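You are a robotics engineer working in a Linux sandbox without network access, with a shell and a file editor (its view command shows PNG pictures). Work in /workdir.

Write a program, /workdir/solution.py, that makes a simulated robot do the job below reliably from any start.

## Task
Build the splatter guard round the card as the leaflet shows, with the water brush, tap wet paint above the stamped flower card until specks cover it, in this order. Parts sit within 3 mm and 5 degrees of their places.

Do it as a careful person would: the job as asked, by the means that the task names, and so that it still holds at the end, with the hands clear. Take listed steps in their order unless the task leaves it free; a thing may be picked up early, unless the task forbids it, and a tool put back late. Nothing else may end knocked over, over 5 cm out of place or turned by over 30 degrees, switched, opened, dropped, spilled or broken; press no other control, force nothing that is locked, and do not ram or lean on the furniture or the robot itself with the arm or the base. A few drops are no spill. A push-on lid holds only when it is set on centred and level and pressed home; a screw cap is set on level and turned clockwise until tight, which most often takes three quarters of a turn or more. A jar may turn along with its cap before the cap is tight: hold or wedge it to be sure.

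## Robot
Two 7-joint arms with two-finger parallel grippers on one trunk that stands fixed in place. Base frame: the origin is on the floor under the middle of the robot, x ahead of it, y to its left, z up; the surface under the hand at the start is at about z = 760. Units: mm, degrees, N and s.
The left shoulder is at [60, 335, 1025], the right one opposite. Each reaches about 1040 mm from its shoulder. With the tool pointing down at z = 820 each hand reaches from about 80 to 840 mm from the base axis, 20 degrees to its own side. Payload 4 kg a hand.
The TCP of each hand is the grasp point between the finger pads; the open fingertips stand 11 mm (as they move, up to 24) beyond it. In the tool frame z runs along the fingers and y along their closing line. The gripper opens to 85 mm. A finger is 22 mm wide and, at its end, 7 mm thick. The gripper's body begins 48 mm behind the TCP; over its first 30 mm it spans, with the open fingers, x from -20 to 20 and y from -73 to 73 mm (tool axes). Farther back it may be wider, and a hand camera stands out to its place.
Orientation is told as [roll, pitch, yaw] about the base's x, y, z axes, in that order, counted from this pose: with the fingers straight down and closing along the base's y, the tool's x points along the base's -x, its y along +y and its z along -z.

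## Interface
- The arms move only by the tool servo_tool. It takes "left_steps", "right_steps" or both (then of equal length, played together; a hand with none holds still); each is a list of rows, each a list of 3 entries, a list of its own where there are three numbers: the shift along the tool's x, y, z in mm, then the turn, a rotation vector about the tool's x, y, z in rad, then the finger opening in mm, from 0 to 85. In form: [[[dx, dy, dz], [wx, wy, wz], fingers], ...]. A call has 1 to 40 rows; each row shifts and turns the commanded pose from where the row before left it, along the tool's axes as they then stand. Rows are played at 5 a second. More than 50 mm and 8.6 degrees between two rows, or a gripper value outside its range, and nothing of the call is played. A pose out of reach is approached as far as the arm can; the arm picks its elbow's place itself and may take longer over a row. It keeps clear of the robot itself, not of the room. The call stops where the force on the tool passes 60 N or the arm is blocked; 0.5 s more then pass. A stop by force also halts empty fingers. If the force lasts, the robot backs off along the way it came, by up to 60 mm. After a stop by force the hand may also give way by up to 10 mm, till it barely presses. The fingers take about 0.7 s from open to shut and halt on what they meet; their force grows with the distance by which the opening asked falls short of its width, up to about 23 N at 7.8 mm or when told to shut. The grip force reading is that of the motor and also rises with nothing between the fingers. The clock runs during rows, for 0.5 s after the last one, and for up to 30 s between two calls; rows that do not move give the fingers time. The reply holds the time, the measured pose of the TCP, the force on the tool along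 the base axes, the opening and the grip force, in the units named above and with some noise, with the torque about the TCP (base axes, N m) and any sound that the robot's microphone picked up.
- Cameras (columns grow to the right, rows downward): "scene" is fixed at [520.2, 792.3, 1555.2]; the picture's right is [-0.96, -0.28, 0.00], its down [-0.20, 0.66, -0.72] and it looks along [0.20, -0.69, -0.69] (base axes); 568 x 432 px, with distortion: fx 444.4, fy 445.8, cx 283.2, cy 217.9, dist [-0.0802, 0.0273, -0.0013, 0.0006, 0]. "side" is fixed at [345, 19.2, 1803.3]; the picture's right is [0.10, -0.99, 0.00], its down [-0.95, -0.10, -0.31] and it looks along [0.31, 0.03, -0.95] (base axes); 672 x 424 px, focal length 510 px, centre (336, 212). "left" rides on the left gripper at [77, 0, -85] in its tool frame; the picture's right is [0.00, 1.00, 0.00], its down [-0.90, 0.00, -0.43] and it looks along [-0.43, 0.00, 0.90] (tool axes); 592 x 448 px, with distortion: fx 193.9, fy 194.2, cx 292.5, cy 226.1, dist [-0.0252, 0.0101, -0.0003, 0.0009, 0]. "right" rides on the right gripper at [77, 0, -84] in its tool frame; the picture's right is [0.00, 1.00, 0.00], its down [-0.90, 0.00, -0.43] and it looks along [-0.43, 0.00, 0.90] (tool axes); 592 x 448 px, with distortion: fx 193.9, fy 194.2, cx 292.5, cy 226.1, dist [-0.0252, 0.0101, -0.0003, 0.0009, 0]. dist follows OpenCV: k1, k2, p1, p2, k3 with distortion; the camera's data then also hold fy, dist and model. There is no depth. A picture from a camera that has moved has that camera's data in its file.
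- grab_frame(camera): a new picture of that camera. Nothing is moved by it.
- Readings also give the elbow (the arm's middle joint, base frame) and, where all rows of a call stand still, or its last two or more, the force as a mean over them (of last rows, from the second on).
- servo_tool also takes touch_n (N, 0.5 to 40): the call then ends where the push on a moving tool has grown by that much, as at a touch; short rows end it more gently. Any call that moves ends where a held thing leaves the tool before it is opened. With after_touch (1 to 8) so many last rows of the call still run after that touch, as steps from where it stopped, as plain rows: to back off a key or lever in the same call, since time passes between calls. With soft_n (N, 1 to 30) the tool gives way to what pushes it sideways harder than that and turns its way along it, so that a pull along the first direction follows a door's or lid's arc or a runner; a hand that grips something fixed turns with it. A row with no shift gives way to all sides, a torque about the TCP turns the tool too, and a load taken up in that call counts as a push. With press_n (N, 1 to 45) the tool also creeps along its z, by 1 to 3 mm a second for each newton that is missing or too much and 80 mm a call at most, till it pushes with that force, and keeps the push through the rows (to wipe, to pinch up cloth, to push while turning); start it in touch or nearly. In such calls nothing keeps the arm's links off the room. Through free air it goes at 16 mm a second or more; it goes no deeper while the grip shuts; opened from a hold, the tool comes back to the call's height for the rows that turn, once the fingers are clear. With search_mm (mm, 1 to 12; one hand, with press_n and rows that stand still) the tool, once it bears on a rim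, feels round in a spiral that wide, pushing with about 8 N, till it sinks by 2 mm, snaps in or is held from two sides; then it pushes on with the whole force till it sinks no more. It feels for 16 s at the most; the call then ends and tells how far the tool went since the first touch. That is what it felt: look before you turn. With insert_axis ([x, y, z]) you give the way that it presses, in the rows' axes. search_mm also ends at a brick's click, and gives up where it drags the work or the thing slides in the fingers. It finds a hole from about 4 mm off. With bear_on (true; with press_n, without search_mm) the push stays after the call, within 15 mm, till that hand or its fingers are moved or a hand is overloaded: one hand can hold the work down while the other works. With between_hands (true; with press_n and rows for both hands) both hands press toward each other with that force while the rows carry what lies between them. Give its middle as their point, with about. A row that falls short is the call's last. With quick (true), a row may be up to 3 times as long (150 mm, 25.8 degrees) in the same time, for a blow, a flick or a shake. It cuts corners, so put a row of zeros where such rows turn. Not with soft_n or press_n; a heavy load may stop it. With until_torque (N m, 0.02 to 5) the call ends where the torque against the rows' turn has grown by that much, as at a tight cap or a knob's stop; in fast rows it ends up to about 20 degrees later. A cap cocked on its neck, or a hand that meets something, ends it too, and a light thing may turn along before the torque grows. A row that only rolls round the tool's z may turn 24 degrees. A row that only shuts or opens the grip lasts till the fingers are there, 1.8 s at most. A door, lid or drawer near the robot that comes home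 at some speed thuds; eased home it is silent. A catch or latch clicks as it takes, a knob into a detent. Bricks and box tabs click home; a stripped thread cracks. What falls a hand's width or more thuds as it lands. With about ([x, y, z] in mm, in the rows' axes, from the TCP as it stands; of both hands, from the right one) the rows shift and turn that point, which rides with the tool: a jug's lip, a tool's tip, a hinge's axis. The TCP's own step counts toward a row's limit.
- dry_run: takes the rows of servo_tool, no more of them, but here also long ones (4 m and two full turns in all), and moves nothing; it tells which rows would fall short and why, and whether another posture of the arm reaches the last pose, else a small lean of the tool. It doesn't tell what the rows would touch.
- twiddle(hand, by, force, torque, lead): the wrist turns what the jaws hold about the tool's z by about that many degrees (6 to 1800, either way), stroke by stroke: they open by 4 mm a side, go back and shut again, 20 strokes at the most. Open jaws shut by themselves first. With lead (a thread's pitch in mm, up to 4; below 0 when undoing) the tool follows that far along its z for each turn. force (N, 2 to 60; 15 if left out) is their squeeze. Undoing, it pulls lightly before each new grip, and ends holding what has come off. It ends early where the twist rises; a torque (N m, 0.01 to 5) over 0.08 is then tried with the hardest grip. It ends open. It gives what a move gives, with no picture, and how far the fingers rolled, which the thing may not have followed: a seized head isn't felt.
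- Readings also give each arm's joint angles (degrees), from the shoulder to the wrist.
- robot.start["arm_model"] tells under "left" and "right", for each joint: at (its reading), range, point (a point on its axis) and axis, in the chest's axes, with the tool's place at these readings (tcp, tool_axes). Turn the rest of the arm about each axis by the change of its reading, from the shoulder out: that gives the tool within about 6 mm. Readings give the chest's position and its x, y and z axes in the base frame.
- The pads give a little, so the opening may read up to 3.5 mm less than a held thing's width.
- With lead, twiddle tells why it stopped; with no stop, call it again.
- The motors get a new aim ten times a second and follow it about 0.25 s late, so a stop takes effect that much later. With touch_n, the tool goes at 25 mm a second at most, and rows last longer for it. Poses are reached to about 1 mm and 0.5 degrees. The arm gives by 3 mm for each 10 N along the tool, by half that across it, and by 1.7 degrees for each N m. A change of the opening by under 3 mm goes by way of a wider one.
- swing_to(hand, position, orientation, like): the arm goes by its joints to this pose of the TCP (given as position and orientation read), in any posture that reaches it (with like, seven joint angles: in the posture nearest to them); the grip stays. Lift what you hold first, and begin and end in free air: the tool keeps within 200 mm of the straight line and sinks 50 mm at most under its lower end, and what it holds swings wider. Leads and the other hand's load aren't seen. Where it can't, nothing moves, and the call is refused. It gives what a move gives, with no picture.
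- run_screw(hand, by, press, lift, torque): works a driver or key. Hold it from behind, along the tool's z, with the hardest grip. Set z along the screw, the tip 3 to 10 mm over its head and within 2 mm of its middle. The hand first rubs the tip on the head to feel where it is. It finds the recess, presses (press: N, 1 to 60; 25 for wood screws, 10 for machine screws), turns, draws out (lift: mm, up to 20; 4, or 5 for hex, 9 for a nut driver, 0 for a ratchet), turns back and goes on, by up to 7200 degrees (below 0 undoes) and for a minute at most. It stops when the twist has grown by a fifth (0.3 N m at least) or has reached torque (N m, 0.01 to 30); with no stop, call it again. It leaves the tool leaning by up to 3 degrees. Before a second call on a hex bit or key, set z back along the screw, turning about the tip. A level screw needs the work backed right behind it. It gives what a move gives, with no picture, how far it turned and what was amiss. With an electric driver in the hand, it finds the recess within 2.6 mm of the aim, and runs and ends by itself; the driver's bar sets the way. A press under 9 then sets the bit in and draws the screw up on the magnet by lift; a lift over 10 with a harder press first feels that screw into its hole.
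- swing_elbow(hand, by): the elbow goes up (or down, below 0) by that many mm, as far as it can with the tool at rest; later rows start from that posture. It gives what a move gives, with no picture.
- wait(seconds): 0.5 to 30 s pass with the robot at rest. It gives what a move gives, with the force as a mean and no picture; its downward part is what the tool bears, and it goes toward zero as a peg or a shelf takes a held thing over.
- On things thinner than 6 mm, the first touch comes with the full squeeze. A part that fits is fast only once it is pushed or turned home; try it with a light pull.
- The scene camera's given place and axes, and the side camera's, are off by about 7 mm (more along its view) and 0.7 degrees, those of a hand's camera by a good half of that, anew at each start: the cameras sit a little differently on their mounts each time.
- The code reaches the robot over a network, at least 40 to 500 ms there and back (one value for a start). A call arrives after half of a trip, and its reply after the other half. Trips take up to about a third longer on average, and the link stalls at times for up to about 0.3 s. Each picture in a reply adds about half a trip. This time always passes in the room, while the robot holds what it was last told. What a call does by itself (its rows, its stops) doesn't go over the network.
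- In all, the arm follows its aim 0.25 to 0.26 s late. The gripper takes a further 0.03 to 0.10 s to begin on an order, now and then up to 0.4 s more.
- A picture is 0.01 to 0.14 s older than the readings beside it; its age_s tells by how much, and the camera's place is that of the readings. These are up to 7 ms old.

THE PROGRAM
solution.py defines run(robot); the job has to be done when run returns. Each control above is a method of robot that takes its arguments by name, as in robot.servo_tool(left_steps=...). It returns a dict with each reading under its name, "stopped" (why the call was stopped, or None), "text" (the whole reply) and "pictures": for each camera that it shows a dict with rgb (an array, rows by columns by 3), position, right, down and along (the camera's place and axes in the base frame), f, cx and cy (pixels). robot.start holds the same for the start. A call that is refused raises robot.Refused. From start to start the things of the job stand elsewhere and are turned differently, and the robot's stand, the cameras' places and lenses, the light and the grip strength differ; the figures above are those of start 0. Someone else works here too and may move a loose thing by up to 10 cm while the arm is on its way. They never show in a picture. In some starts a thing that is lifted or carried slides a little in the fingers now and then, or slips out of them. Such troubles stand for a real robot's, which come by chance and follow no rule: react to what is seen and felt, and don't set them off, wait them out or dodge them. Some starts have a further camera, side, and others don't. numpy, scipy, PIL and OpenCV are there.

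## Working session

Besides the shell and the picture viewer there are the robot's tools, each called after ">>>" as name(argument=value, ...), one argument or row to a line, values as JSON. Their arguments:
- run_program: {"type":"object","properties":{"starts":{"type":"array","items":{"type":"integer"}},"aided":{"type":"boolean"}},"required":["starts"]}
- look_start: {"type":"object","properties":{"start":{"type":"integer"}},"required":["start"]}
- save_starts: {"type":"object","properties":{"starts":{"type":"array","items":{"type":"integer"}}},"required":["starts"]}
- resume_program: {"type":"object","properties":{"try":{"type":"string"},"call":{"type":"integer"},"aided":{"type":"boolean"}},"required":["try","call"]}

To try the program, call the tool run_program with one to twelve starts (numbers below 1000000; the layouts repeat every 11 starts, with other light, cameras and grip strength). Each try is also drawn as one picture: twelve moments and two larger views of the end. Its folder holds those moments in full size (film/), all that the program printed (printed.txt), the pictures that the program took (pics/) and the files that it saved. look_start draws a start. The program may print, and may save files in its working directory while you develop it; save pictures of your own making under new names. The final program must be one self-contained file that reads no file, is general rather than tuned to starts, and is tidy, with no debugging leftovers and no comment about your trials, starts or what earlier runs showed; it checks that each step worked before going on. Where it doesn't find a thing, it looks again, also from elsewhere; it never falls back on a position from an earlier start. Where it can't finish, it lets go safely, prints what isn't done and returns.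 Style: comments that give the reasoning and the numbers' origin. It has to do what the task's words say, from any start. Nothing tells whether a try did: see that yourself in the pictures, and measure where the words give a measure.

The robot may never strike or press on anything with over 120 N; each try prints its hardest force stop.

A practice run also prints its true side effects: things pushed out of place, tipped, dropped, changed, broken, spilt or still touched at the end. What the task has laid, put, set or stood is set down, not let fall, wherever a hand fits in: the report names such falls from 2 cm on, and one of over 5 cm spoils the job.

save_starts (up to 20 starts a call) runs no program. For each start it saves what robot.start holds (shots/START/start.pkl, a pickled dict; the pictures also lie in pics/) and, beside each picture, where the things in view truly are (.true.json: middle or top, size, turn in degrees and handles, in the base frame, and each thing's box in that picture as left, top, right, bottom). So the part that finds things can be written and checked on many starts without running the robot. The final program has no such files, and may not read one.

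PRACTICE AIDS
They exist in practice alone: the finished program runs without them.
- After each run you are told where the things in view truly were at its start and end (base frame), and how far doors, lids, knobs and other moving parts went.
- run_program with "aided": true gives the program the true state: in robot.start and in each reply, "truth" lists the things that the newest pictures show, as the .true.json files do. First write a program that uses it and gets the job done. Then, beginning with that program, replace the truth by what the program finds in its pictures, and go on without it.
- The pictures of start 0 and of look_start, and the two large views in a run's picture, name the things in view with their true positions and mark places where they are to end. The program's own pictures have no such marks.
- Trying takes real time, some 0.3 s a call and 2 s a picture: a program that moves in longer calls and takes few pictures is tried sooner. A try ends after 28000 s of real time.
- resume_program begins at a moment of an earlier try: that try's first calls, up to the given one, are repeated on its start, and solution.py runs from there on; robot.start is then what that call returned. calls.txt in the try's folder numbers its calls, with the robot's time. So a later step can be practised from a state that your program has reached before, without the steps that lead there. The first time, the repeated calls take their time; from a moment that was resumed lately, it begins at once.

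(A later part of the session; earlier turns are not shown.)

```bash
cd /workdir && cat src/70_survey.py; cat runs/091_start289/printed.txt; sed -n 205,245p runs/091_start289/calls.txt | cut -c1-200; cat dev/t_end.py; cat dev/vp.py
```

```text
# ---------------------------------------------------------------- finding the things

# Tool poses for calibration, as unlike as the wrist allows: twist, tilt, heading of the tilt, place.
VIEWS = [(150, 0, 0, (0, 0, 230)), (100, 30, 0, (-40, -30, 160)), (70, 30, 90, (0, -40, 220)),
         (20, 35, 90, (0, -60, 140)), (0, 35, -90, (0, 80, 190)), (-50, 30, -30, (-20, 40, 130)),
         (-90, 25, 0, (30, -20, 200))]


def within_reach(hand, T):
    return min((shift(-back) @ T for back in range(0, 200, 20)), key=lambda U: max(strain(hand, U), 0.7))


class Survey(Bench):
    """Finds the things, at the start and whenever one is lost."""

    def __init__(self, robot):
        super().__init__(robot)
        self.rail = self.card = self.palette = self.brush = None
        self.mishaps = 0

    def spot_rail(self):
        """Roughly where the work is: from the hands as they stand, else from other places, looking ahead."""
        fits = []
        for step, proof in ((None, 0.35), ((120, 60, 0), 0.3), ((-40, -120, 0), 0.25)):
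            if step:
                self.go_both({hand: [tool(self.aim[hand][:3, 3] + step, 35), *REST] for hand in OTHER})
            pictures = [self.look(hand) for hand in OTHER]
            for picture in pictures:
                picture.eye.balance([picture])
            relief = Relief(pictures, (450, -450), (1050, 650), 4)
            fits += [fit(RAIL, T, pictures, (6, 20, 2, 0.2, 0.2, 3), (16, 10, 5, 3, 2))[::-1]
                     for _, T in relief.candidates(RAIL, shift(z=MAT + 14), range(-45, 46, 3), 8)]
            score, T = max(fits, key=first, default=(0, None))
            log("spot", [(round(s, 2), U[:2, 3].round().tolist()) for s, U in fits])
            if score > proof:       # a modest share, as the cameras do not agree yet
                return level(*T[:2, 3], MAT + 14, heading(T[:3, 0]))
        raise Trouble("the rail is not to be seen")

    def calibration_round(self):
        """Both hands look at the table from seven sides; returns the pictures once the cameras are known."""
        middles = {"left": apply(self.home, (-230, 80, -17)), "right": apply(self.home, (-230, -280, 3))}
        marks = {"left": apply(self.home, (-190, 80, 0)), "right": apply(self.home, (-190, -130, 0))}
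        for aside in (0, 40):
            pictures = {hand: [] for hand in OTHER}
            for twist, tilt, toward, place in VIEWS:
                goals = {hand: tool(middles[hand] + place + aside * Y, tilt, toward, side * twist)
                         for hand, side in (("left", -1), ("right", 1))}
                self.go_both({hand: [within_reach(hand, T), *REST] for hand, T in goals.items()})
                for hand in OTHER:
                    pictures[hand].insert(0, self.look(hand))
            for hand in OTHER:
                self.eyes[hand].balance(pictures[hand])
            results = [calibrate(pictures[hand], marks[hand]) for hand in OTHER]
            log("cal", results)
            if all(count >= 30 and misfit < 0.7 for count, misfit in results):
                return pictures
        raise Trouble("the hand cameras could not be calibrated")

    def look_round(self, place):
        """Pictures of a place from four sides, by the nearer hand unless that one is full."""
        hand = "left" if place[1] > 0 else "right"
        if self.load(hand) and abs(place[1]) < 250:
            hand = OTHER[hand]
        if abs(self.aim[OTHER[hand]][1, 3] - place[1]) < 450:
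            self.make_way(OTHER[hand])
        target, pictures = np.array([*place[:2], TABLE + 25]), []
        toward = heading(target - SHOULDER[hand])
        middle = middle_twist(hand, tool(target))
        for twist in middle + np.array([135, 45, -45, -135]) * (1 if self.twist[hand] > middle else -1):
            views = [viewing(target, far, tilt, toward, twist) for far in (230, 280, 330) for tilt in (0, 15, 30, 45)]
            T = self.standpoint(hand, views, 85, 25)
            if T is not None:
                with contextlib.suppress(Trouble):
                    self.travel(hand, T, None if self.load(hand) else 85)
                    pictures.append(self.look(hand))
        return pictures

    def relief_round(self, place):
        place = np.clip(place[:2], (380, -600), (self.home[0, 3] - 80, 600))
        pictures = self.look_round(place)
        return Relief(pictures, place - 250, place + 250) if len(pictures) > 1 else None

    def vacant(self, shape, T):
        """Whether no known thing fills that place."""
        inner = apply(T, 0.7 * shape.skin[::7] + 0.3 * shape.skin.mean(0))
        return not any(inside(self.where(t), t.shape.boxes, inner).mean() > 0.2 for t in self.things if not t.lost)

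    def claim(self, picture):
        """Mark the edges of the known things: they prove nothing about another one."""
        picture.claimed[:] = 0
        strokes = []
        for thing in [t for t in self.things if not t.lost and t.shape is not LEAFLET]:
            e, _ = edges_in_view(thing.shape, self.where(thing), picture, self.screens(thing))
            ends = e[:, None, :3] + e[:, None, 3:6] * [[-0.6], [0.6]] * thing.shape.spacing
            strokes += list(np.rint(picture.project(apply(self.where(thing), ends))).astype(np.int32))
        cv2.polylines(picture.claimed, strokes, False, 1, 2)

    def try_pose(self, shape, T, pictures):
        """The proof and the fitted pose of a guess. An edge that other things hide counts as a third of a miss."""
        screens = self.screens()
        freedom = (4, 4, 4, 6, 6, 6) if shape in GRASPS else (4, 4, 0.3, 0.1, 0.1, 3)
        T, score = fit(shape, T, pictures, freedom, (6, 4, 2, 1.5, 1), screens)
        free, whole = (sum(len(edges_in_view(shape, T, p, others)[0]) for p in pictures) for others in (screens, ()))
        return score * free / (free + (whole - free) / 3 + 1) * self.vacant(shape, T), T

    def search(self, shape, relief, guesses=()):
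        """The proof and the pose of one more thing of this shape. The guesses are tried first."""
        def best(poses):
            return max([self.try_pose(shape, T, relief.pictures) for T in poses], key=first, default=(0, None))

        for picture in relief.pictures:
            self.claim(picture)
        score, T = best(guesses)
        if score < shape.proof:
            floors = (TABLE + 1, BOARD_TOP) if shape in GRASPS else (TABLE,) if shape in (BOARD, JAR) else (MAT,)
            rests = [(shift(z=floor) @ lying, yaws) for lying, yaws in RESTS[shape] for floor in floors]
            likely = [[T for _, T in relief.candidates(shape, *how, 10) if self.vacant(shape, T)] for how in rests]
            score, T = best([T for poses in likely for T in poses[:2 if shape is POST else 4]])
        log("search", shape.name, score, "" if T is None else brief(T))
        if score < 0.8 and shape in GRASPS and self.mishaps:
            rough, yaws = relief.coarser(), range(0, 360, 4)
            likely = [c for lying in tumbles(shape) for c in rough.candidates(shape, shift(z=MAT) @ lying, yaws, 8)]
            poses = [U for _, U in sorted(likely, key=first, reverse=True) if self.vacant(shape, U)][:40]
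            score, T = max((score, T), best(poses), key=first)
            log("tumbled", shape.name, score, "" if T is None else brief(T))
        if shape is LONG and T is not None:     # only its notch and its tongue tell which way round it lies
            score, T = best([T @ flip @ shift(x) for flip in FLIPS for x in (0, -8, 8)])
        if not score:
            return 0, None
        if shape is POST:       # its two ends differ only by the tenon and the pin
            T = max((T, T @ turn(X, 180)), key=lambda U: 0.3 * (U[2, 2] > 0.95)
                    + fit(POST_ENDS, U, relief.pictures, [0.3] * 6, (1.5, 1), self.screens())[1])
        corners = apply(T, shape.edges[:, :3])
        low = corners[corners[:, 2].argmin()]
        log("  found", score, brief(T), true_thing(self, shape))
        return score, shift(z=np.clip(self.floor(low) - low[2], 0, 2)) @ T

    def find(self, shape, near, relief=None, guesses=()):
        """Search the pictures at hand, then look afresh: at the place, then at others round it."""
        best = self.search(shape, relief, guesses) if relief else (0, None)
        steps = [(0, 0), (-140, 0), (0, -220), (0, 220), (-140, -220), (-140, 220), (-70, -440), (-70, 440)]
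        # A thing that has fallen among others may be partly hidden, so less is asked of it as the search goes on.
        while best[0] < shape.proof - 0.025 * min(8 - len(steps), 6):
            if not steps:
                raise Trouble(f"the {shape.name} is not to be found")
            relief = self.relief_round(near[:2] + steps.pop(0))
            if relief:
                best = max(best, self.search(shape, relief, guesses), key=first)
        return best[1]

    def slots(self, shape):
        return [self.board.T @ slot @ turn(Z, a) for slot in RACK.get(shape, []) for a in (0, 180)]

    def find_again(self, thing):
        if not thing.lost:
            return
        save(self, "lost")
        place, relief = thing.T[:3, 3], None
        if self.floor(place) == BOARD_TOP:      # the board may have been moved, with all that is on it
            relief = self.relief_round(place)
            self.board.lost = True
            score, T = self.search(BOARD, relief, [self.board.T]) if relief else (0, None)
            self.board.lost = False
            if score > BOARD.proof and max(apart(T, self.board.T)) > 3:
                moved = T @ inv(self.board.T)
                for rider in [t for t in self.things if not t.hand and self.floor(t.T[:3, 3]) == BOARD_TOP]:
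                    rider.T = moved @ rider.T
        thing.T, thing.lost = self.find(thing.shape, place, relief, [thing.T, *self.slots(thing.shape)]), False

    def persist(self, step, *args):
        """Do a step; after a mishap, get clear, find what was lost and do it again."""
        stuck = 0
        for tries in itertools.count(1):
            for thing in self.things:
                self.find_again(thing)
            try:
                return step(*args)
            except (Trouble, self.robot.Refused) as trouble:
                print(f"Mishap: {trouble}.")
                log("MISHAP", trouble)
                self.mishaps += 1
                self.back_off()
                if tries == 12 or self.mishaps > 30:
                    raise
            # Three failures in a row with a thing in hand may lie with the way that it is held.
            stuck = stuck + 1 if any(map(self.load, OTHER)) else 0
            for hand in OTHER:
                if stuck % 3 == 0 and self.load(hand):
                    with contextlib.suppress(Trouble):
                        self.put_aside(hand)

    def survey(self):
        """Find the things on the mat, round the rail, and then those to the right of the mat."""
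        def found(shape, relief, guesses=()):
            middle = np.array([relief.xs.mean(), relief.ys.mean()])
            return self.add(shape, self.find(shape, middle, relief, guesses))

        self.home = self.spot_rail()
        leaflet = self.add(LEAFLET, self.home @ BEHIND_RAIL)
        pictures = self.calibration_round()
        corner = self.home[:2, 3]
        relief = Relief(pictures.pop("left"), corner + (-400, -270), corner + (60, 420))
        self.rail, self.card, self.palette, self.brush = (found(s, relief) for s in (RAIL, CARD, PALETTE, BRUSH))
        self.home = self.rail.T = level(*self.rail.T[:2, 3], MAT + 14, heading(self.rail.T[:3, 0]))
        leaflet.T = self.home @ BEHIND_RAIL
        pictures["right"] += self.look_round(corner + (-200, -470))
        relief = Relief(pictures.pop("right"), corner + (-440, -760), corner + (100, -200))
        self.board = found(BOARD, relief)
        score, jar = self.search(JAR, relief)
        if score > JAR.proof:
            self.add(JAR, jar)
        for shape in (LONG, LONG, SHORT, ROD, BRACE, POST, POST):
            found(shape, relief, self.slots(shape))
Done: finding the things.
Mishap: the long panel left the left hand.
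Mishap: the card is not where it was.
Mishap: the long panel has shifted, so the grasp is to be chosen anew.
Mishap: the fingers met something on their way to the long panel.
Mishap: the long panel sticks.
Mishap: the card is not where it was.
Giving up: the card is not to be found. Not done: building the guard, spattering the card, the last check of the guard.
205 416.8 s grab_frame
206 418.1 s servo_tool
207 420.7 s servo_tool
208 421.9 s servo_tool
209 423.7 s servo_tool
210 426.6 s servo_tool
211 430.2 s servo_tool
212 430.3 s grab_frame
213 430.5 s grab_frame
214 433.2 s servo_tool
215 435.4 s servo_tool
216 440.2 s servo_tool
217 440.3 s grab_frame
218 440.4 s grab_frame
219 442.5 s servo_tool
220 445.1 s servo_tool
221 445.2 s grab_frame
222 445.4 s grab_frame
223 448.9 s servo_tool
224 452.7 s servo_tool
225 452.8 s grab_frame
226 454.2 s servo_tool
227 456.8 s servo_tool
228 457.8 s servo_tool
229 459.9 s servo_tool
230 461.6 s servo_tool
231 463.5 s servo_tool
232 465.8 s servo_tool
233 469.1 s servo_tool
234 469.2 s grab_frame
235 469.3 s grab_frame
236 473.9 s servo_tool
237 475.2 s servo_tool
238 478.4 s servo_tool
239 478.5 s grab_frame
240 478.7 s grab_frame
241 480.4 s servo_tool
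242 482.9 s servo_tool
243 486.3 s servo_tool
244 488.1 s servo_tool
245 491.2 s servo_tool
# the last check of the guard, replayed from a final build's pictures
__name__='x'
exec(open('/workdir/dev/t_count.py').read())
def true_error(*a): return ''
def eyes(d,rail):
    f=d+'/eyes.state'
    if not os.path.exists(f):
        E={h:Eye() for h in OTHER}
        for h,m in (('left',(-190,80,0)),('right',(-190,-130,0))):
            fs=[g for g in sorted(glob.glob(d+f'/pics/*_{h}.json')) if '/000_' not in g][1:8]
            P=[load(g,E[h],85) for g in fs[::-1]]; E[h].balance(P); calibrate(P,np.add(rail,m))
        pickle.dump(dict(eyes={h:(e.mount,e.gain) for h,e in E.items()}),open(f,'wb'))
    return state(f)[1]
class J(Painter):
    def __init__(s): s.things=[]; s.placed={}; s.corrections=collections.Counter(); s.drift=np.zeros(6); s.board=None
    def watch(s): pass
    def look(s,h): return load(s.files[h],s.E[h],85)
def setup(d):
    s=int(d.split('start')[-1]); R=shift(*RAILS[s%11],777); j=J(); j.E=eyes(d,R[:3,3])
    fs=[g for g in sorted(glob.glob(d+'/pics/*_left.json')) if '/000_' not in g][1:8]
    T=fit(RAIL,R,[load(g,j.E['left'],85) for g in fs],(4,4,.3,.1,.1,3),(6,4,2,1.5,1))[0]
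    j.home=level(*T[:2,3],777,heading(T[:3,0])); j.rail=j.add(RAIL,j.home); j.R=R
    for k in STEPS: j.placed[k]=j.add(STEPS[k][0],j.seat_of(k))
    j.files={h:sorted(glob.glob(d+f'/pics/*_{h}.json'))[-1] for h in OTHER}
    return j
if 'MAIN' not in globals():
  ims=[]
  for d in sorted(sum((glob.glob(f'/workdir/runs/{a}*') for a in sys.argv[1:]),[])):
    j=setup(d); out=[]; log=lambda *a: out.append(a)
    for k in range(4): out.clear(); P=j.see_guard()
    W=lambda T:np.r_[(T-j.R)[:2,3],heading(T[:3,0])]
    print(d[-3:],'home',W(j.home),'rail',W(j.rail.T),'right',out[1][1],'steady',W(j.steady_frame()),end=' ')
    for k in ('left side','right side','bar'):
        j.sits(k,j.placed[k],P); print(k[:3],(j.placed[k].T-j.R@PLACES[k])[:2,3].round(1),round(out[-1][2],1),end=' ')
    print(flush=True)
    ims+=[draw(p,[(ROD,j.placed['bar'].T),(RAIL,j.rail.T)],900) for p in P]
  show(ims[:4],2)
import sys,cv2,glob,numpy as np
ims=[]
for a in sys.argv[1:]:
    if '_' in a: d=a; continue
    f=glob.glob(f'/workdir/runs/{d}/pics/{int(a):03d}_*.png')[0]
    im=cv2.resize(cv2.imread(f),(592,448)); cv2.putText(im,f.split('/')[-1],(5,20),0,.7,(0,255,255),2); ims.append(im)
n=2 if len(ims) in(2,4) else 3
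while len(ims)%n and len(ims)>1: ims.append(ims[0]*0)
cv2.imwrite('/workdir/view/a.png',np.vstack([np.hstack(ims[i:i+n]) for i in range(0,len(ims),n)]))
```

```bash
cd /workdir && cat src/40_parts.py; sed -n 1,132p src/10_geom.py
```

```text
# ---------------------------------------------------------------- the things
# Their sizes were measured beforehand, the details in close pictures by the hand cameras.

BOARD_TOP = TABLE + 9
SPAN = 80.0              # from the rail's middle to each post


def tenon_and_pin(s):
    return s.block((-4.9, -4.9, -40), (4.9, 4.9, -30)).barrel(Z, 30, 39, 4).barrel(Z, 39, 43, 4, 3).rim(43 * Z, Z, 3)


def post_shape():
    """28 square and 60 tall, a 3.6 groove down each side, a square tenon below, a pin on top."""
    s, half, lip = Shape("post", "wood", 4), 14, 1.8
    for u, v in ((X, Y), (Y, -X), (-X, -Y), (-Y, X)):
        s.solid(lip * (u + v) - 30 * Z, half * (u + v) + 29.4 * Z)
        s.line(half * (u + v) - 30 * Z, half * (u + v) + 28 * Z, u, v)
        for a, b in ((u, v), (v, u)):
            s.line(half * a + lip * b - 30 * Z, half * a + lip * b + 28 * Z, a, -b, DARK)
            for z, up, out, gap in ((-30, -Z, half, lip), (29.6, Z, 13.7, 2.2)):      # the top edges are chamfered
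                s.line(out * a + gap * b + z * Z, out * (a + b) + z * Z, up, a)
                s.line(6 * a + gap * b + z * Z, half * a + gap * b + z * Z, up, -b, DARK)
    return tenon_and_pin(s.solid((-5, -5, -30), (5, 5, 30)))


def board_shape():
    """The parts board: two post holders, slotted blocks for three panels, two cradles for the rod."""
    s = Shape("board", "wood", 7, proof=0.45).block((-115, -115, -9), (115, 115, 0))
    for side in (1, -1):
        s.block((70 * side - 16, -34, 0), (70 * side + 16, -2, 12)).rim([70 * side, -18, 12], Z, 5.4, "hole")
        s.solid((60 * side - 4, -111, 0), (60 * side + 4, -90, 18), (1, 1, 5))
        for y in (100, 62, 24):
            s.solid((45 * side - 10, y - 9, 0), (45 * side + 10, y + 9, 14))
    return s


def long_panel_shape():
    """208 by 73; at +x a tongue that passes over the rail, near -x the notch for the rod."""
    outline = [(-104, -36.5), (96, -36.5), (96, -21.5), (104, -21.5), (104, 36.5),
               (-64.2, 36.5), (-64.2, 18), (-75.2, 18), (-75.2, 36.5), (-104, 36.5)]
    s = Shape("long panel", "any", 5).prism(outline, -1.5, 1.5, (X, Z, Y))
    s.solid((-104, -1.5, -36.5), (96, 1.5, 18)).solid((-64, -1.5, -21.5), (104, 1.5, 36.5))
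    return s.solid((-104, -1.5, 17), (-75, 1.5, 36.5))


def palette_shape():
    """170 by 80, in four columns of wells. The tops of its walls are brighter than anything beside them."""
    s = Shape("palette", "any", 5).solid((-85, -40, -15), (85, 40, 0))
    for side in (1, -1):
        s.line((-81, 40 * side, 0), (81, 40 * side, 0), Z, side * Y, DARK)
        for x in (85, 43.5, 2, -39.5):
            s.line((x * side, -36, 0), (x * side, 36, 0), Z, side * X, DARK)
    return s.spot("crimson", (-33, 20, -11), (-35, 30, -10), (-10, 28, -10))


# The rail's frame is the guard's: on its top face, x away from the card, y along it.
RAIL = Shape("rail", "teal", 5).block((-14, -97, -14), (14, 97, 0))
RAIL.square_hole(0, SPAN, 0, 5.1).square_hole(0, -SPAN, 0, 5.1)
POST = post_shape()
POST_ENDS = tenon_and_pin(Shape("post's ends", "wood", 2).solid((-14, -14, -29.9), (14, 14, 29.9)))
SHORT = Shape("short panel", "any", 4).block((-74.5, -1.5, -29.5), (74.5, 1.5, 29.5))
LONG = long_panel_shape()
for panel, half in ((SHORT, 65), (LONG, 90)):
    panel.spot("tinted", *itertools.product(np.linspace(-half, half, 4), [0], (-22, 0, 22)))
BRACE = Shape("brace", "wood", 5).block((-97, -12, -5), (97, 12, 5))
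for end, face in itertools.product((SPAN, -SPAN), (Z, -Z)):
    BRACE.rim(end * X + 5 * face, face, 4.25, "hole")
ROD = Shape("rod", "any", 5, ("greenish", 92.5)).barrel(X, -92, 92, 5).barrel(X, 92, 104, 9).barrel(X, -104, -92, 9)
for end in (X, -X):
    ROD.rim(103.5 * end, end, 8.5).rim(92 * end, -end, 8.5)
ROD.spot("teal", 98 * X, -98 * X)
BRUSH = Shape("brush", "any", 4, ("black", 52.5), proof=0.66)
BRUSH.barrel(X, -51, 62, 6.5).barrel(X, 62, 80, 6.5, 5).barrel(X, 80, 95, 5, 2)
BRUSH.rim(52 * X, X, 6.5, "collar", 32).rim(-51 * X, -X, 6, n=24)
BRUSH.spot("dark", 58 * X, 70 * X, 80 * X, 88 * X).spot("fair", -45 * X, -15 * X, 15 * X, 40 * X)
BOARD = board_shape()
CARD = Shape("card", "paper", 6, proof=0.78).solid((-108, -44.5, -0.4), (108, 44.5, 0))
for side in (1, -1):
    CARD.line((-108, 44.5 * side, 0), (108, 44.5 * side, 0), Z, side * Y, DARK)
    CARD.line((108 * side, -44.5, 0), (108 * side, 44.5, 0), Z, side * X, DARK)
PALETTE = palette_shape()
JAR = Shape("jar", "any", 5).rim([0, 0, 82], Z, 29.6, n=36)     # of clear glass, so only its mouth shows
JAR.solid((-35, -20, 0), (35, 20, 82)).solid((-20, -35, 0), (20, 35, 82)).solid((-29, -29, 0), (29, 29, 82))
# The leaflet stands just behind the rail and leans back by 17 degrees.
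LEAFLET = Shape("leaflet", "any", 5).solid((0, -135, 0), (1, 295, 292))
BEHIND_RAIL = shift(23, 0, -14) @ turn(Y, 17)

# Where the leaflet has the parts, in the rail's frame.
PLACES = {
    "left post": shift(0, SPAN, 30),
    "right post": shift(0, -SPAN, 30),
    "back": level(0, 0, 29.5, 90),
    "left side": shift(-110.3, SPAN, 22.5),
    "right side": shift(-110.3, -SPAN, 22.5),
    "top": level(0, 0, 65, 90),
    "bar": level(-180, 0, 45.5, 90),
}

"""Build the splatter guard round the card, then spatter the card with the water brush.

1. Survey. The hand cameras calibrate themselves on marks on the table. Each
   thing is then found by laying a model of its edges over their pictures.
2. Guard. In the leaflet's order: two posts, the back panel, two side panels,
   the brace and the rod. Each part is measured again in the fingers, felt into
   its joint, and looked at in its place before the next one is fetched.
3. Paint. The left hand squeezes the brush wet, loads it in the palette and
   taps it on the right hand's fingers above the card, until a close look shows
   specks all over the card. The brush is laid back and the guard looked over.

A step that does not work out raises Trouble. The hands then get clear, what is
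lost is looked for, and the step is done again. The sizes of the things are
fixed here; where they stand comes from the pictures of this run alone.
"""

import collections
import contextlib
import functools
import itertools

import cv2
import numpy as np
from scipy import ndimage, optimize
from scipy.spatial.transform import Rotation

# ---------------------------------------------------------------- geometry
# Lengths are mm, angles degrees, poses 4 x 4 matrices in the base frame.

X, Y, Z = np.eye(3)


class Trouble(Exception):
    """A step did not work out; the text tells which."""


def first(items):
    return items[0]


def unit(v):
    v = np.asarray(v, float)
    return v / np.maximum(np.linalg.norm(v, axis=-1, keepdims=True), 1e-12)


def pose(place=(0, 0, 0), axes=None):
    T = np.eye(4)
    T[:3, 3] = place
    if axes is not None:
        T[:3, :3] = axes
    return T


def shift(x=0.0, y=0.0, z=0.0):
    return pose((x, y, z))


def turn(axis, degrees):
    return pose(axes=Rotation.from_rotvec(unit(axis) * np.radians(degrees)).as_matrix())


def level(x, y, z, yaw):
    """The pose of a thing that lies level."""
    return shift(x, y, z) @ turn(Z, yaw)


def nudge(v):
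    """The small motion with shift v[:3] and rotation vector v[3:] (degrees)."""
    return pose(v[:3], Rotation.from_rotvec(np.radians(v[3:6])).as_matrix())


def as_nudge(T):
    return np.r_[T[:3, 3], np.degrees(Rotation.from_matrix(T[:3, :3]).as_rotvec())]


def inv(T):
    return pose(-T[:3, :3].T @ T[:3, 3], T[:3, :3].T)


def apply(T, points):
    return np.asarray(points, float) @ T[:3, :3].T + T[:3, 3]


def heading(v):
    return np.degrees(np.arctan2(v[1], v[0]))


def bearing(degrees):
    return np.array([np.cos(np.radians(degrees)), np.sin(np.radians(degrees)), 0.0])


def wrap(degrees, period=360.0):
    return (degrees + period / 2) % period - period / 2


def angle(a, b):
    return np.degrees(np.arccos(np.clip(unit(a) @ unit(b), -1, 1)))


def apart(A, B):
    """Distance and angle between two poses."""
    v = as_nudge(inv(A) @ B)
    return np.linalg.norm(v[:3]), np.linalg.norm(v[3:])


# A tool pose is told by its lean from straight down and its twist about the
# upright. Twist 0 has the camera on the far side, which is the middle of the
# last joint's range; moves that keep the twist continuous never wind it up.
DOWN = pose(axes=np.diag([1.0, -1.0, -1.0]))


def leaning(place, lean, twist):
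    return shift(*place) @ nudge(np.r_[0, 0, 0, lean[0], lean[1], 0]) @ turn(Z, twist) @ DOWN


def tool(place, tilt=0.0, toward=0.0, twist=0.0):
    """The pose whose fingers point `tilt` off straight down, to the heading `toward`."""
    return leaning(place, tilt * bearing(toward - 90), twist)


def lean_and_twist(T):
    lean = unit(np.cross(-Z, T[:3, 2])) * angle(-Z, T[:3, 2])
    upright = Rotation.from_rotvec(-np.radians(lean)).apply(T[:3, 0].copy())
    return lean[:2], heading(upright)


def jaws(place, along, closing):
    """The tool pose with the fingers along one direction, closing along another."""
    z = unit(along)
    y = unit(closing - z * (z @ closing))
    return pose(place, np.column_stack([np.cross(y, z), y, z]))
```

```bash
cd /workdir && ls runs/091_start289/pics | grep png | sed -n 50,110p | tr '\n' ' '; ls runs/091_start289; sed -n 1,20p dev/t_count.py
```

```text
192_left.png 194_left.png 196_left.png 200_left.png 201_right.png 204_left.png 206_left.png 209_left.png 211_left.png 213_left.png 215_left.png 217_left.png 219_left.png 223_right.png 225_right.png 227_right.png 229_right.png 233_left.png 234_right.png 238_left.png 246_left.png 247_right.png 251_left.png 252_right.png 255_left.png 256_right.png 260_right.png 269_left.png 270_right.png 275_left.png 276_right.png 284_left.png 285_right.png 294_left.png 295_right.png 305_left.png 311_right.png 313_right.png 316_right.png 318_right.png 321_left.png 322_right.png 326_left.png 329_left.png 331_left.png 333_left.png 335_left.png 337_left.png 339_left.png 341_left.png 346_right.png 348_right.png 350_right.png 352_right.png 354_left.png 356_left.png 358_left.png 360_left.png 363_right.png 366_right.png 368_right.png calls.txt
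film
film.png
pics
printed.txt
solution.py
exec(open('/workdir/dev/common.py').read())
import json
RAILS={0:(876,279),1:(776,279),8:(776,279),2:(826,179),7:(826,179),3:(776,179),9:(776,179),4:(826,229),5:(776,229),6:(776,229),10:(776,229)}
def load(f,eye,op):
    j=json.load(open(f)); j['rgb']=cv2.imread(f[:-4]+'png')[...,::-1]
    p=Picture(j,eye,op); p.hands=[(p.stated@inv(CAMERA),finger_boxes(op))]; return p
def looks_of(d):
    s=int(d.split('start')[-1]); rail=shift(*RAILS[s%11],777); c=rail[:3,3]-(133,0,13.6); eye=Eye(); out=[]
    fs=sorted(glob.glob(d+'/pics/*_right.json'))
    eye.balance([load(f,eye,85) for f in fs[2:9]])
    scr=[(rail,RAIL.cores)]+[(rail@PLACES[k],STEPS[k][0].cores) for k in STEPS]
    for f in fs:
        j=json.load(open(f)); p=np.array(j['position'])-c
        if -150<p[0]<-40 and abs(p[1])<45 and p[2]<215 and j['along'][2]<-0.9:
            p=load(f,eye,0); C=level(*c,0.4)
            T,sc=max((fit(CARD,shift(z=z)@C,[p],(5,5,8,.3,.3,.5),(8,5,3,1.5,1),scr) for z in (-10,0,10)),key=lambda a:a[1])
            p.stated=C@inv(T)@p.stated; out.append((p,C,scr,sc))
    return out
def detect(p,C,scr,sign=1):
    grid=apply(C,plane_grid(np.arange(-102,102,.5),np.arange(-39,39,.5),0)); at=p.project(grid)
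```

```bash
cd /workdir && grep -n grab runs/091_start289/calls.txt | sed -n 58,90p | tr '\n' ';'; python3 dev/vp.py 091_start289 255 256 260 269 270 275
```

```text
188:188 378.9 s grab_frame;191:191 386.3 s grab_frame;193:193 390.1 s grab_frame;195:195 393.9 s grab_frame;197:197 397.7 s grab_frame;200:200 406.8 s grab_frame;201:201 407.0 s grab_frame;205:205 416.8 s grab_frame;212:212 430.3 s grab_frame;213:213 430.5 s grab_frame;217:217 440.3 s grab_frame;218:218 440.4 s grab_frame;221:221 445.2 s grab_frame;222:222 445.4 s grab_frame;225:225 452.8 s grab_frame;234:234 469.2 s grab_frame;235:235 469.3 s grab_frame;239:239 478.5 s grab_frame;240:240 478.7 s grab_frame;248:248 497.0 s grab_frame;249:249 497.1 s grab_frame;257:257 512.5 s grab_frame;258:258 512.6 s grab_frame;267:267 538.5 s grab_frame;273:273 554.2 s grab_frame;275:275 558.0 s grab_frame;277:277 561.8 s grab_frame;279:279 565.6 s grab_frame;282:282 577.4 s grab_frame;283:283 577.5 s grab_frame;287:287 588.0 s grab_frame;289:289 591.8 s grab_frame;291:291 595.5 s grab_frame;
```

View /workdir/view/a.png

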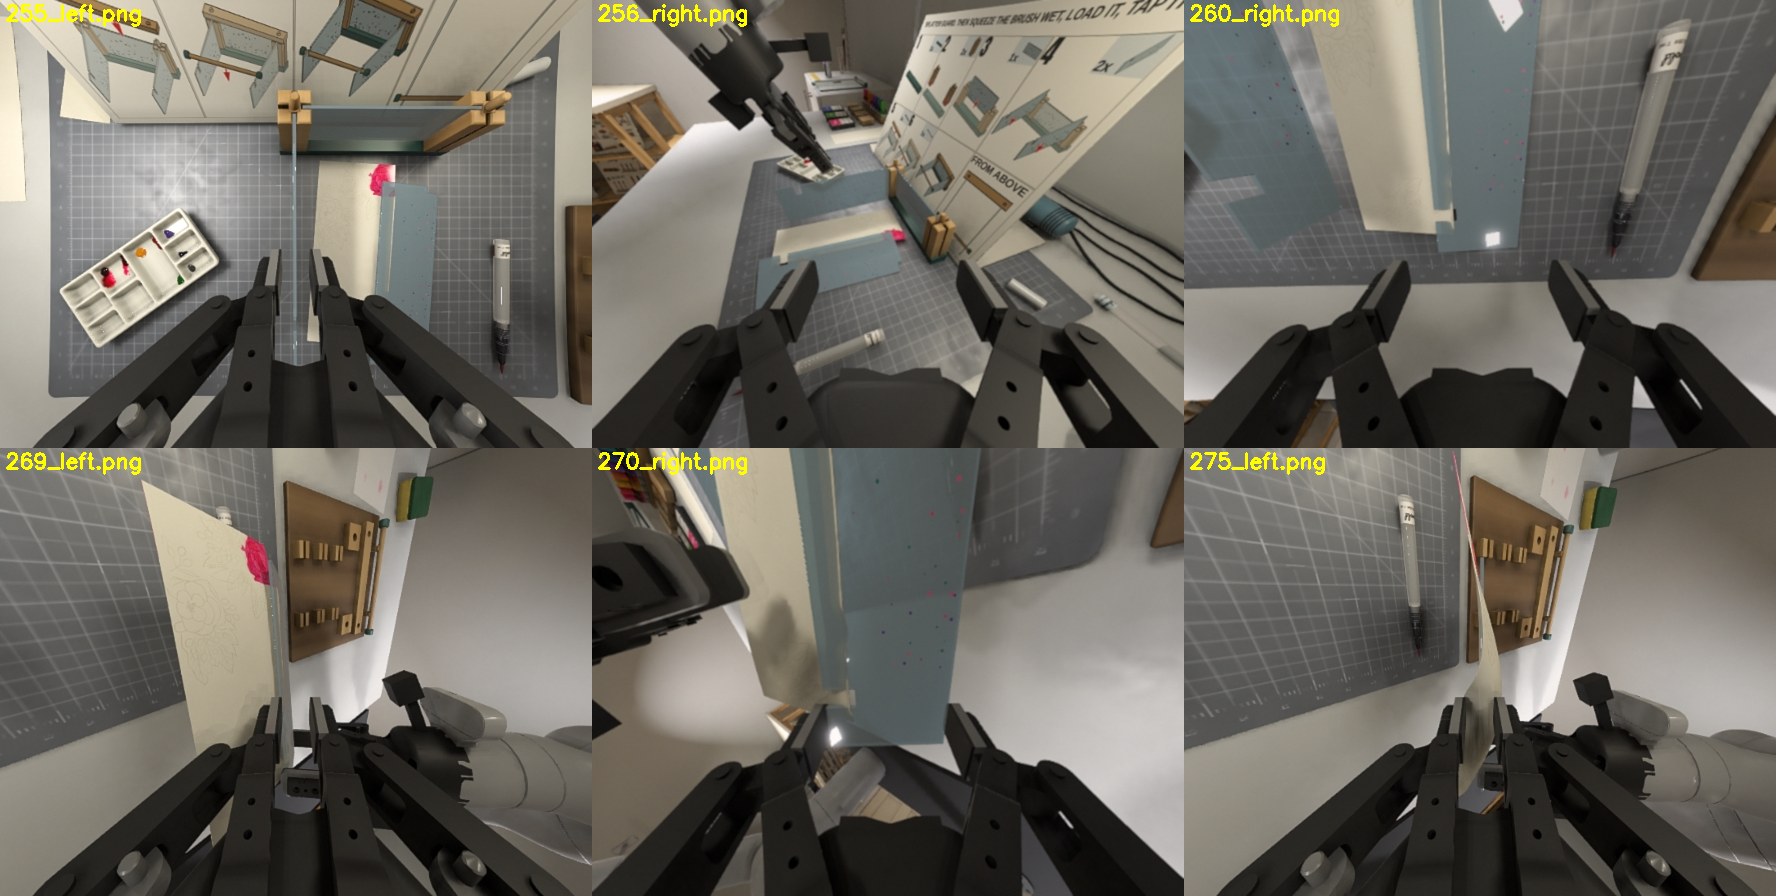

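>>> save_starts(
  starts=[289],
)

```text
shots/289: start.pkl, pics/000_scene.true.json, pics/000_right.true.json, pics/000_left.true.json, pics/000_side.true.json
```

```bash
cd /workdir && sed -n 1,206p src/30_shape.py | grep -n "def \|^[A-Z_]* =" ; grep -n "def hand_boxes" -A22 src/20_camera.py; grep -n "def finger_boxes" -A16 src/20_camera.py; grep -n "def fingertip" -A5 src/20_camera.py;  grep -n "def inside" -A8 src/*.py; grep -n "def plane_grid" -A5 src/*.py; grep -n "def fit" -A42 src/30_shape.py; grep -n "def refit" -A16 src/30_shape.py; cat src/45_rests.py; cat dev/common.py
```

```text
10:    def __init__(self, name, colour, spacing, ends=("any", np.inf), proof=0.62):
20:    def skin(self):
23:    def line(self, a, b, face, other, kind=PLAIN):
31:    def spot(self, colour, *points):
35:    def solid(self, low, high, inset=(0.05, 0.05, 0.05)):
41:    def prism(self, corners, z0, z1, axes=np.eye(3), kind=PLAIN):
53:    def block(self, low, high):
57:    def rim(self, centre, axis, radius, of="end", n=12):
67:    def barrel(self, axis, start, end, radius, end_radius=None):
78:    def square_hole(self, x, y, z, half):
85:def skin(boxes, spacing=6.0):
96:def inside(T, boxes, points, margin=0.0):
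101:def edges_in_view(shape, T, picture, others=()):
123:def find_edges(shape, T, picture, edges, outline, reach):
163:def fit(shape, T, pictures, freedom, reaches=(5, 3, 1.5, 1), others=(), axes=None):
199:def refit(shape, known, rivals, pictures, freedom, others, axes=None):
18:def hand_boxes(opening, slices=1):
19-    """Boxes (low corner, high corner) in the tool frame that enclose the hand.
20-
21-    Pads and body follow the task's figures, the links and the rest the hand's
22-    outline in the other hand's camera. More slices follow the links more closely.
23-    """
24-    g, t = opening / 2, fingertip(opening)
25-    crank = np.radians(39 - 0.54 * opening)
26-    knuckle = np.array([30.6 + 31.7 * np.cos(crank), -83.5 + 31.7 * np.sin(crank)])
27-    side = [((-11, g, t - 38), (11, g + 7, t)), ((-8, g + 7, t - 40), (8, g + 12.5, t - 7))]
28-    for a, b, half in (((g + 7.5, t - 44.5), (g + 25.5, t - 51), 13.5), ((g + 25.5, t - 51), knuckle, 13.5),
29-                       ((13.2, -77.5), (g + 7.5, t - 44.5), 19.5)):
30-        joints = np.linspace(a, b, slices + 1)
31-        for p, q in zip(joints, joints[1:]):
32-            side.append(((-half, *(np.minimum(p, q) - 5.5)), (half, *(np.maximum(p, q) + 5.5))))
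33-    boxes = side + [((x0, -y1, z0), (x1, -y0, z1)) for (x0, y0, z0), (x1, y1, z1) in side]
34-    return np.array(boxes + [((-20, -knuckle[0] - 5.5, -100), (20, knuckle[0] + 5.5, -63)),
35-                             ((-38, -38, -240), (38, 38, -80)),
36-                             ((-47, -47, -355), (47, 47, -240)),
37-                             ((-56, -16, -125), (-35, 16, -78)),
38-                             ((35, -48, -180), (86, 48, -128)),
39-                             ((60, -16, -120), (100, 16, -79))], float)
40-
42:def finger_boxes(opening):
43-    """The part of the hand that its own camera sees."""
44-    return hand_boxes(opening, 4)[:-5]
45-
46-
47-def ray_hits(origin, points, boxes, short=0.0):
48-    """Which lines of sight from origin to the points enter a box over `short` before they end."""
49-    d = points - origin
50-    length = np.linalg.norm(d, axis=-1)
51-    enter, leave = -np.inf, np.inf
52-    for k in range(3):
53-        rate = 1 / np.where(np.abs(d[:, k]) < 1e-9, 1e-9, d[:, k])
54-        a, b = np.outer(boxes[:, 0, k] - origin[k], rate), np.outer(boxes[:, 1, k] - origin[k], rate)
55-        enter, leave = np.maximum(enter, np.minimum(a, b)), np.minimum(leave, np.maximum(a, b))
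56-    return ((enter < leave) & (leave > 0) & (enter * length < length - short)).any(0)
57-
58-
12:def fingertip(opening):
13-    """How far the fingertips stand beyond the TCP: they swing on an arc from 11 to 24."""
14-    return float(np.interp(opening, [0, 28, 45, 59, 72, 85], [24.3, 23.5, 21.8, 19.3, 15.8, 11.0]))
15-
16-
17-@functools.lru_cache(maxsize=None)
src/30_shape.py:96:def inside(T, boxes, points, margin=0.0):
src/30_shape.py-97-    local = apply(inv(T), points)[:, None]
src/30_shape.py-98-    return ((local > boxes[:, 0] - margin) & (local < boxes[:, 1] + margin)).all(2).any(1)
src/30_shape.py-99-
src/30_shape.py-100-
src/30_shape.py-101-def edges_in_view(shape, T, picture, others=()):
src/30_shape.py-102-    """The rows of shape.edges that the picture can show, and which of them are outline."""
src/30_shape.py-103-    e = shape.edges
src/30_shape.py-104-    origin = apply(inv(T), picture.place)
src/20_camera.py:211:def plane_grid(xs, ys, z):
src/20_camera.py-212-    return np.stack(np.meshgrid(xs, ys, [z], indexing="ij"), -1)[:, :, 0]
src/20_camera.py-213-
src/20_camera.py-214-
src/20_camera.py-215-def meet(origins, rays, weights):
src/20_camera.py-216-    """The points nearest to bundles of rays; the arrays run over views, then points."""
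163:def fit(shape, T, pictures, freedom, reaches=(5, 3, 1.5, 1), others=(), axes=None):
164-    """Move the shape, or a rigid list of (shape, offset), from T onto its edges in the pictures.
165-
166-    `freedom` holds how far T may be off: along three axes (mm) and about them
167-    (degrees); the base's axes unless others are given. Returns the pose and the
168-    share of the edge points in view that lie on an edge.
169-    """
170-    parts = shape if isinstance(shape, list) else [(shape, np.eye(4))]
171-    axes = np.eye(3) if axes is None else axes
172-    freedom = np.asarray(freedom, float)
173-    start, v = T, np.zeros(6)
174-    for reach in reaches:
175-        found = []
176-        for picture, (part, place) in itertools.product(pictures, parts):
177-            rest = [(T @ at, other.cores) for other, at in parts if at is not place]
178-            edges, outline = edges_in_view(part, T @ place, picture, [*others, *rest])
179-            if len(edges) > 5:
180-                offset, worth, rate, crowding = find_edges(part, T @ place, picture, edges, outline, reach)
181-                lever = np.radians(np.cross(apply(place, edges[:, :3]) @ T[:3, :3].T, rate))
182-                found.append(np.column_stack([offset, worth, crowding, rate @ axes, lever @ axes]))
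183-        if not found:
184-            return start, 0.0
185-        found = np.vstack(found)
186-        offset, worth, crowding, J = found[:, 0], found[:, 1], found[:, 2], found[:, 3:] * freedom
187-        wide = np.maximum(reach * np.linalg.norm(found[:, 3:6], axis=1), 1.5)
188-        step = np.zeros(6)
189-        for tight in (1.0, 0.6, 0.4, 0.3, 0.3):
190-            weight = 2 * worth * crowding / (1 + ((offset - J @ step) / (tight * wide)) ** 2) ** 2
191-            step = np.linalg.solve(J.T @ (J * weight[:, None]) + np.eye(6), J.T @ (weight * offset) - v)
192-        v += step
193-        move = nudge(np.r_[axes @ (v * freedom)[:3], axes @ (v * freedom)[3:]])
194-        T = pose(start[:3, 3] + move[:3, 3], move[:3, :3] @ start[:3, :3])
195-    on_edge = ramp(worth, 0.05, 0.4) * ramp(np.abs(offset - J @ step), 1.3, 0.7)
196-    return T, float(on_edge @ crowding / max(crowding.sum(), 12))
197-
198-
199-def refit(shape, known, rivals, pictures, freedom, others, axes=None):
200-    """Fit the shape where it is thought to be, and from rival poses, which count if clearly better."""
201-    T, score = fit(shape, known, pictures, freedom, (3, 1.5, 1), others, axes)
202-    rivals = [fit(shape, U, pictures, 3 * np.array(freedom), (5, 3, 1.5, 1), others, axes) for U in rivals]
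203-    log("  refit", getattr(shape, "name", "frame"), as_nudge(inv(known) @ T), score, "rival", [(as_nudge(inv(known) @ U), round(q, 2)) for U, q in sorted(rivals, key=lambda r: r[1])[-1:] if q > score + 0.04])
204-    # A freer fit must do better by 0.08 than the tight one, and a distant one by as much again.
205-    ranked = [(rival - 0.08 - 0.08 * ramp(max(apart(U, known)), 2, 6), U, rival) for U, rival in rivals]
199:def refit(shape, known, rivals, pictures, freedom, others, axes=None):
200-    """Fit the shape where it is thought to be, and from rival poses, which count if clearly better."""
201-    T, score = fit(shape, known, pictures, freedom, (3, 1.5, 1), others, axes)
202-    rivals = [fit(shape, U, pictures, 3 * np.array(freedom), (5, 3, 1.5, 1), others, axes) for U in rivals]
203-    log("  refit", getattr(shape, "name", "frame"), as_nudge(inv(known) @ T), score, "rival", [(as_nudge(inv(known) @ U), round(q, 2)) for U, q in sorted(rivals, key=lambda r: r[1])[-1:] if q > score + 0.04])
204-    # A freer fit must do better by 0.08 than the tight one, and a distant one by as much again.
205-    ranked = [(rival - 0.08 - 0.08 * ramp(max(apart(U, known)), 2, 6), U, rival) for U, rival in rivals]
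206-    return max([(score, T, score), *ranked], key=first)[1:]


# How each thing can rest: its pose over the floor, and the yaws to try, close enough
# that its far ends are off by 3 mm at most.
def rest(height, turned, period, step):
    return shift(z=height) @ turned, np.arange(0, period, step)


FLAT = np.eye(4)
RESTS = {
    RAIL: [rest(14, turn(Z, -90), 180, 3)],
    CARD: [rest(0.4, turn(Z, -90), 180, 3)],
    PALETTE: [rest(15, FLAT, 360, 3)],
    BOARD: [rest(9, FLAT, 360, 2)],
    JAR: [rest(0, FLAT, 1, 1)],
    BRUSH: [rest(6.5, FLAT, 360, 4)],
    ROD: [rest(9, FLAT, 180, 3)],
    BRACE: [rest(5, FLAT, 180, 3), rest(12, turn(X, 90), 180, 3)],
    SHORT: [rest(1.5, turn(X, 90), 180, 3)],
    LONG: [rest(1.5, turn(X, side), 360, 3) for side in (90, -90)],
    # A post stands on its tenon, lies on a face, or leans on something with either end up.
    POST: [rest(40, FLAT, 90, 10), rest(14, turn(Y, 90), 360, 10)]
          + [rest(height, turn(Y, tilt), 360, 10) for height, tilt in ((26, 68), (32, 55), (26, 112), (32, 125))],
}
# The board's slots and cradles, where a part is looked for first.
RACK = {LONG: [shift(4, 100, 36.5), shift(4, 62, 36.5)], SHORT: [shift(0, 24, 29.5)], ROD: [shift(0, -100.5, 17)]}


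def tumbles(shape):
    """Further ways in which a fallen thing may lie: level on a block or on panels, or leaning on something."""
    lying = RESTS[shape][shape is POST][0]
    any_way = range(-72, 91, 18)
    rolls = {LONG: any_way, SHORT: any_way, BRACE: (-45, 0, 45, 90), POST: (-30, 0, 30)}.get(shape, [0])
    pitches = {POST: (0, 15, 35), BRUSH: range(-45, 46, 9)}.get(shape, (0, 7, 14, 21, 29, 38))
    turned = [turn(Y, pitch) @ turn(X, roll) @ lying for pitch, roll in itertools.product(pitches, rolls)]
    return [shift(z=up) @ lying for up in (12, 20, 50, 75)] + [shift(z=-lowest(T, shape.boxes)) @ T for T in turned]
import pickle,time,sys,glob,os
sys.path.insert(0,'/workdir/dev')
from mont import mont
for _f in sorted(glob.glob('/workdir/src/[1-8]*.py')): exec(compile(open(_f).read(),_f,'exec'))
np.set_printoptions(precision=2,suppress=True,linewidth=170)
def readpose(r,h): return pose(r[h+'_position'],Rotation.from_euler('xyz',r[h+'_orientation'],degrees=True).as_matrix()@np.diag([-1,1,-1.]))
def oldpic(f,eye):
    r=pickle.load(open(f,'rb'));h=list(r['pictures'])[0]
    if 'read' in r: return Picture(r['pictures'][h],eye,r['read'][h+'_gripper_width'],[(readpose(r['read'],k),hand_boxes(max(0,r['read'][k+'_gripper_width']),4)[:(-5 if k==h else 99)]) for k in SHOULDER],readpose(r['read'],h)@CAMERA)
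    p=Picture(r['pictures'][h],eye,85);p.hands=[(p.stated@inv(CAMERA),finger_boxes(85))];return p
def draw(p,items,size=360,others=(),pad=12,centre=None,half=None):
    q=np.vstack([p.project(apply(T,s.edges[:,:3])) for s,T in items])
    q=np.clip(q,0,[591,447]);c=(q.min(0)+q.max(0))/2;r=(q.max(0)-q.min(0)).max()/2+pad
    if centre is not None: c=p.project(np.array(centre,float));r=half
    k=size/(2*r);M=np.array([[k,0,-(c[0]-r)*k],[0,k,-(c[1]-r)*k]])
    im=cv2.warpAffine(np.clip(p.balanced(),0,255).astype(np.uint8)[...,::-1].copy(),M,(size,size),flags=cv2.INTER_CUBIC)
    for s,T in items:
        e,o=edges_in_view(s,T,p,others)
        for a,kind in zip(p.project(apply(T,e[:,:3]))@M[:,:2].T+M[:,2],e[:,12]): cv2.circle(im,(int(a[0]*8),int(a[1]*8)),7,(0,0,255) if kind!=2 else (0,255,0),-1,cv2.LINE_AA,3)
    return im
def log(*a): print(*[np.round(x, 2) if isinstance(x, float) else x for x in a])
def brief(T): return f"{np.round(T[:3,3],1)} rpy{np.round(Rotation.from_matrix(T[:3,:3]).as_euler('xyz',degrees=True),1)}"
def state(f):
    d=pickle.load(open(f,'rb')); E={h:Eye() for h in OTHER}
    for h in E: E[h].mount,E[h].gain=d['eyes'][h]
    return d,E
def pic(run,n,E):
    f=glob.glob(f'/workdir/runs/{run}*/p{n:03d}.pkl')[0]; r=pickle.load(open(f,'rb')); p=oldpic(f,E[list(r['pictures'])[0]]); p.truth=r.get('truth'); p.read=r['read']; return p
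def show(ims,cols,name='a'):
    f=f'/workdir/view/{name}.png'
    if os.path.exists(f): os.remove(f)
    cv2.imwrite(f,mont(ims,cols))
class Fake:
    def __init__(s,read): s.start=read; s.n=0
def job(statefile,read,src='/workdir/dev/job_a.py'):
    exec(open(src).read(),globals()); j=Job(Fake(read)); j.restore(statefile); return j
def survey_data(n,run='052'):
    R=f'{run}_start{n}'; d,E=state(f'/workdir/runs/{R}/a.state'); P={h:[] for h in OTHER}; tr={}
    for f in sorted(glob.glob(f'/workdir/runs/{R}/p*.pkl'))[2:]:
        p=pic(R,int(os.path.basename(f)[1:-4]),E); P['left' if p.eye is E['left'] else 'right'].append(p)
        for t in p.truth: tr[t['name'],tuple(np.round(np.array(t['centre'])/8))]=t
    return d,P,list(tr.values())
def eyes_of(R):
    f=f'/workdir/runs/{R}/eyes.state'
    if not os.path.exists(f):
        E={h:Eye() for h in OTHER}; P={h:[] for h in OTHER}; rail=None
        fs=sorted(glob.glob(f'/workdir/runs/{R}/p*.pkl'))
        for g in fs[2:16]:
            p=pic(R,int(os.path.basename(g)[1:-4]),E); P['left' if p.eye is E['left'] else 'right'].insert(0,p)
            rail=([t['centre'] for t in p.truth if 'rail' in t['name']]+[rail])[0]
        for h,m in (('left',(-190,80,0)),('right',(-190,-130,0))): E[h].balance(P[h]); calibrate(P[h],np.add(rail,m))
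        pickle.dump(dict(eyes={h:(e.mount,e.gain) for h,e in E.items()}),open(f,'wb'))
    return state(f)[1]
```

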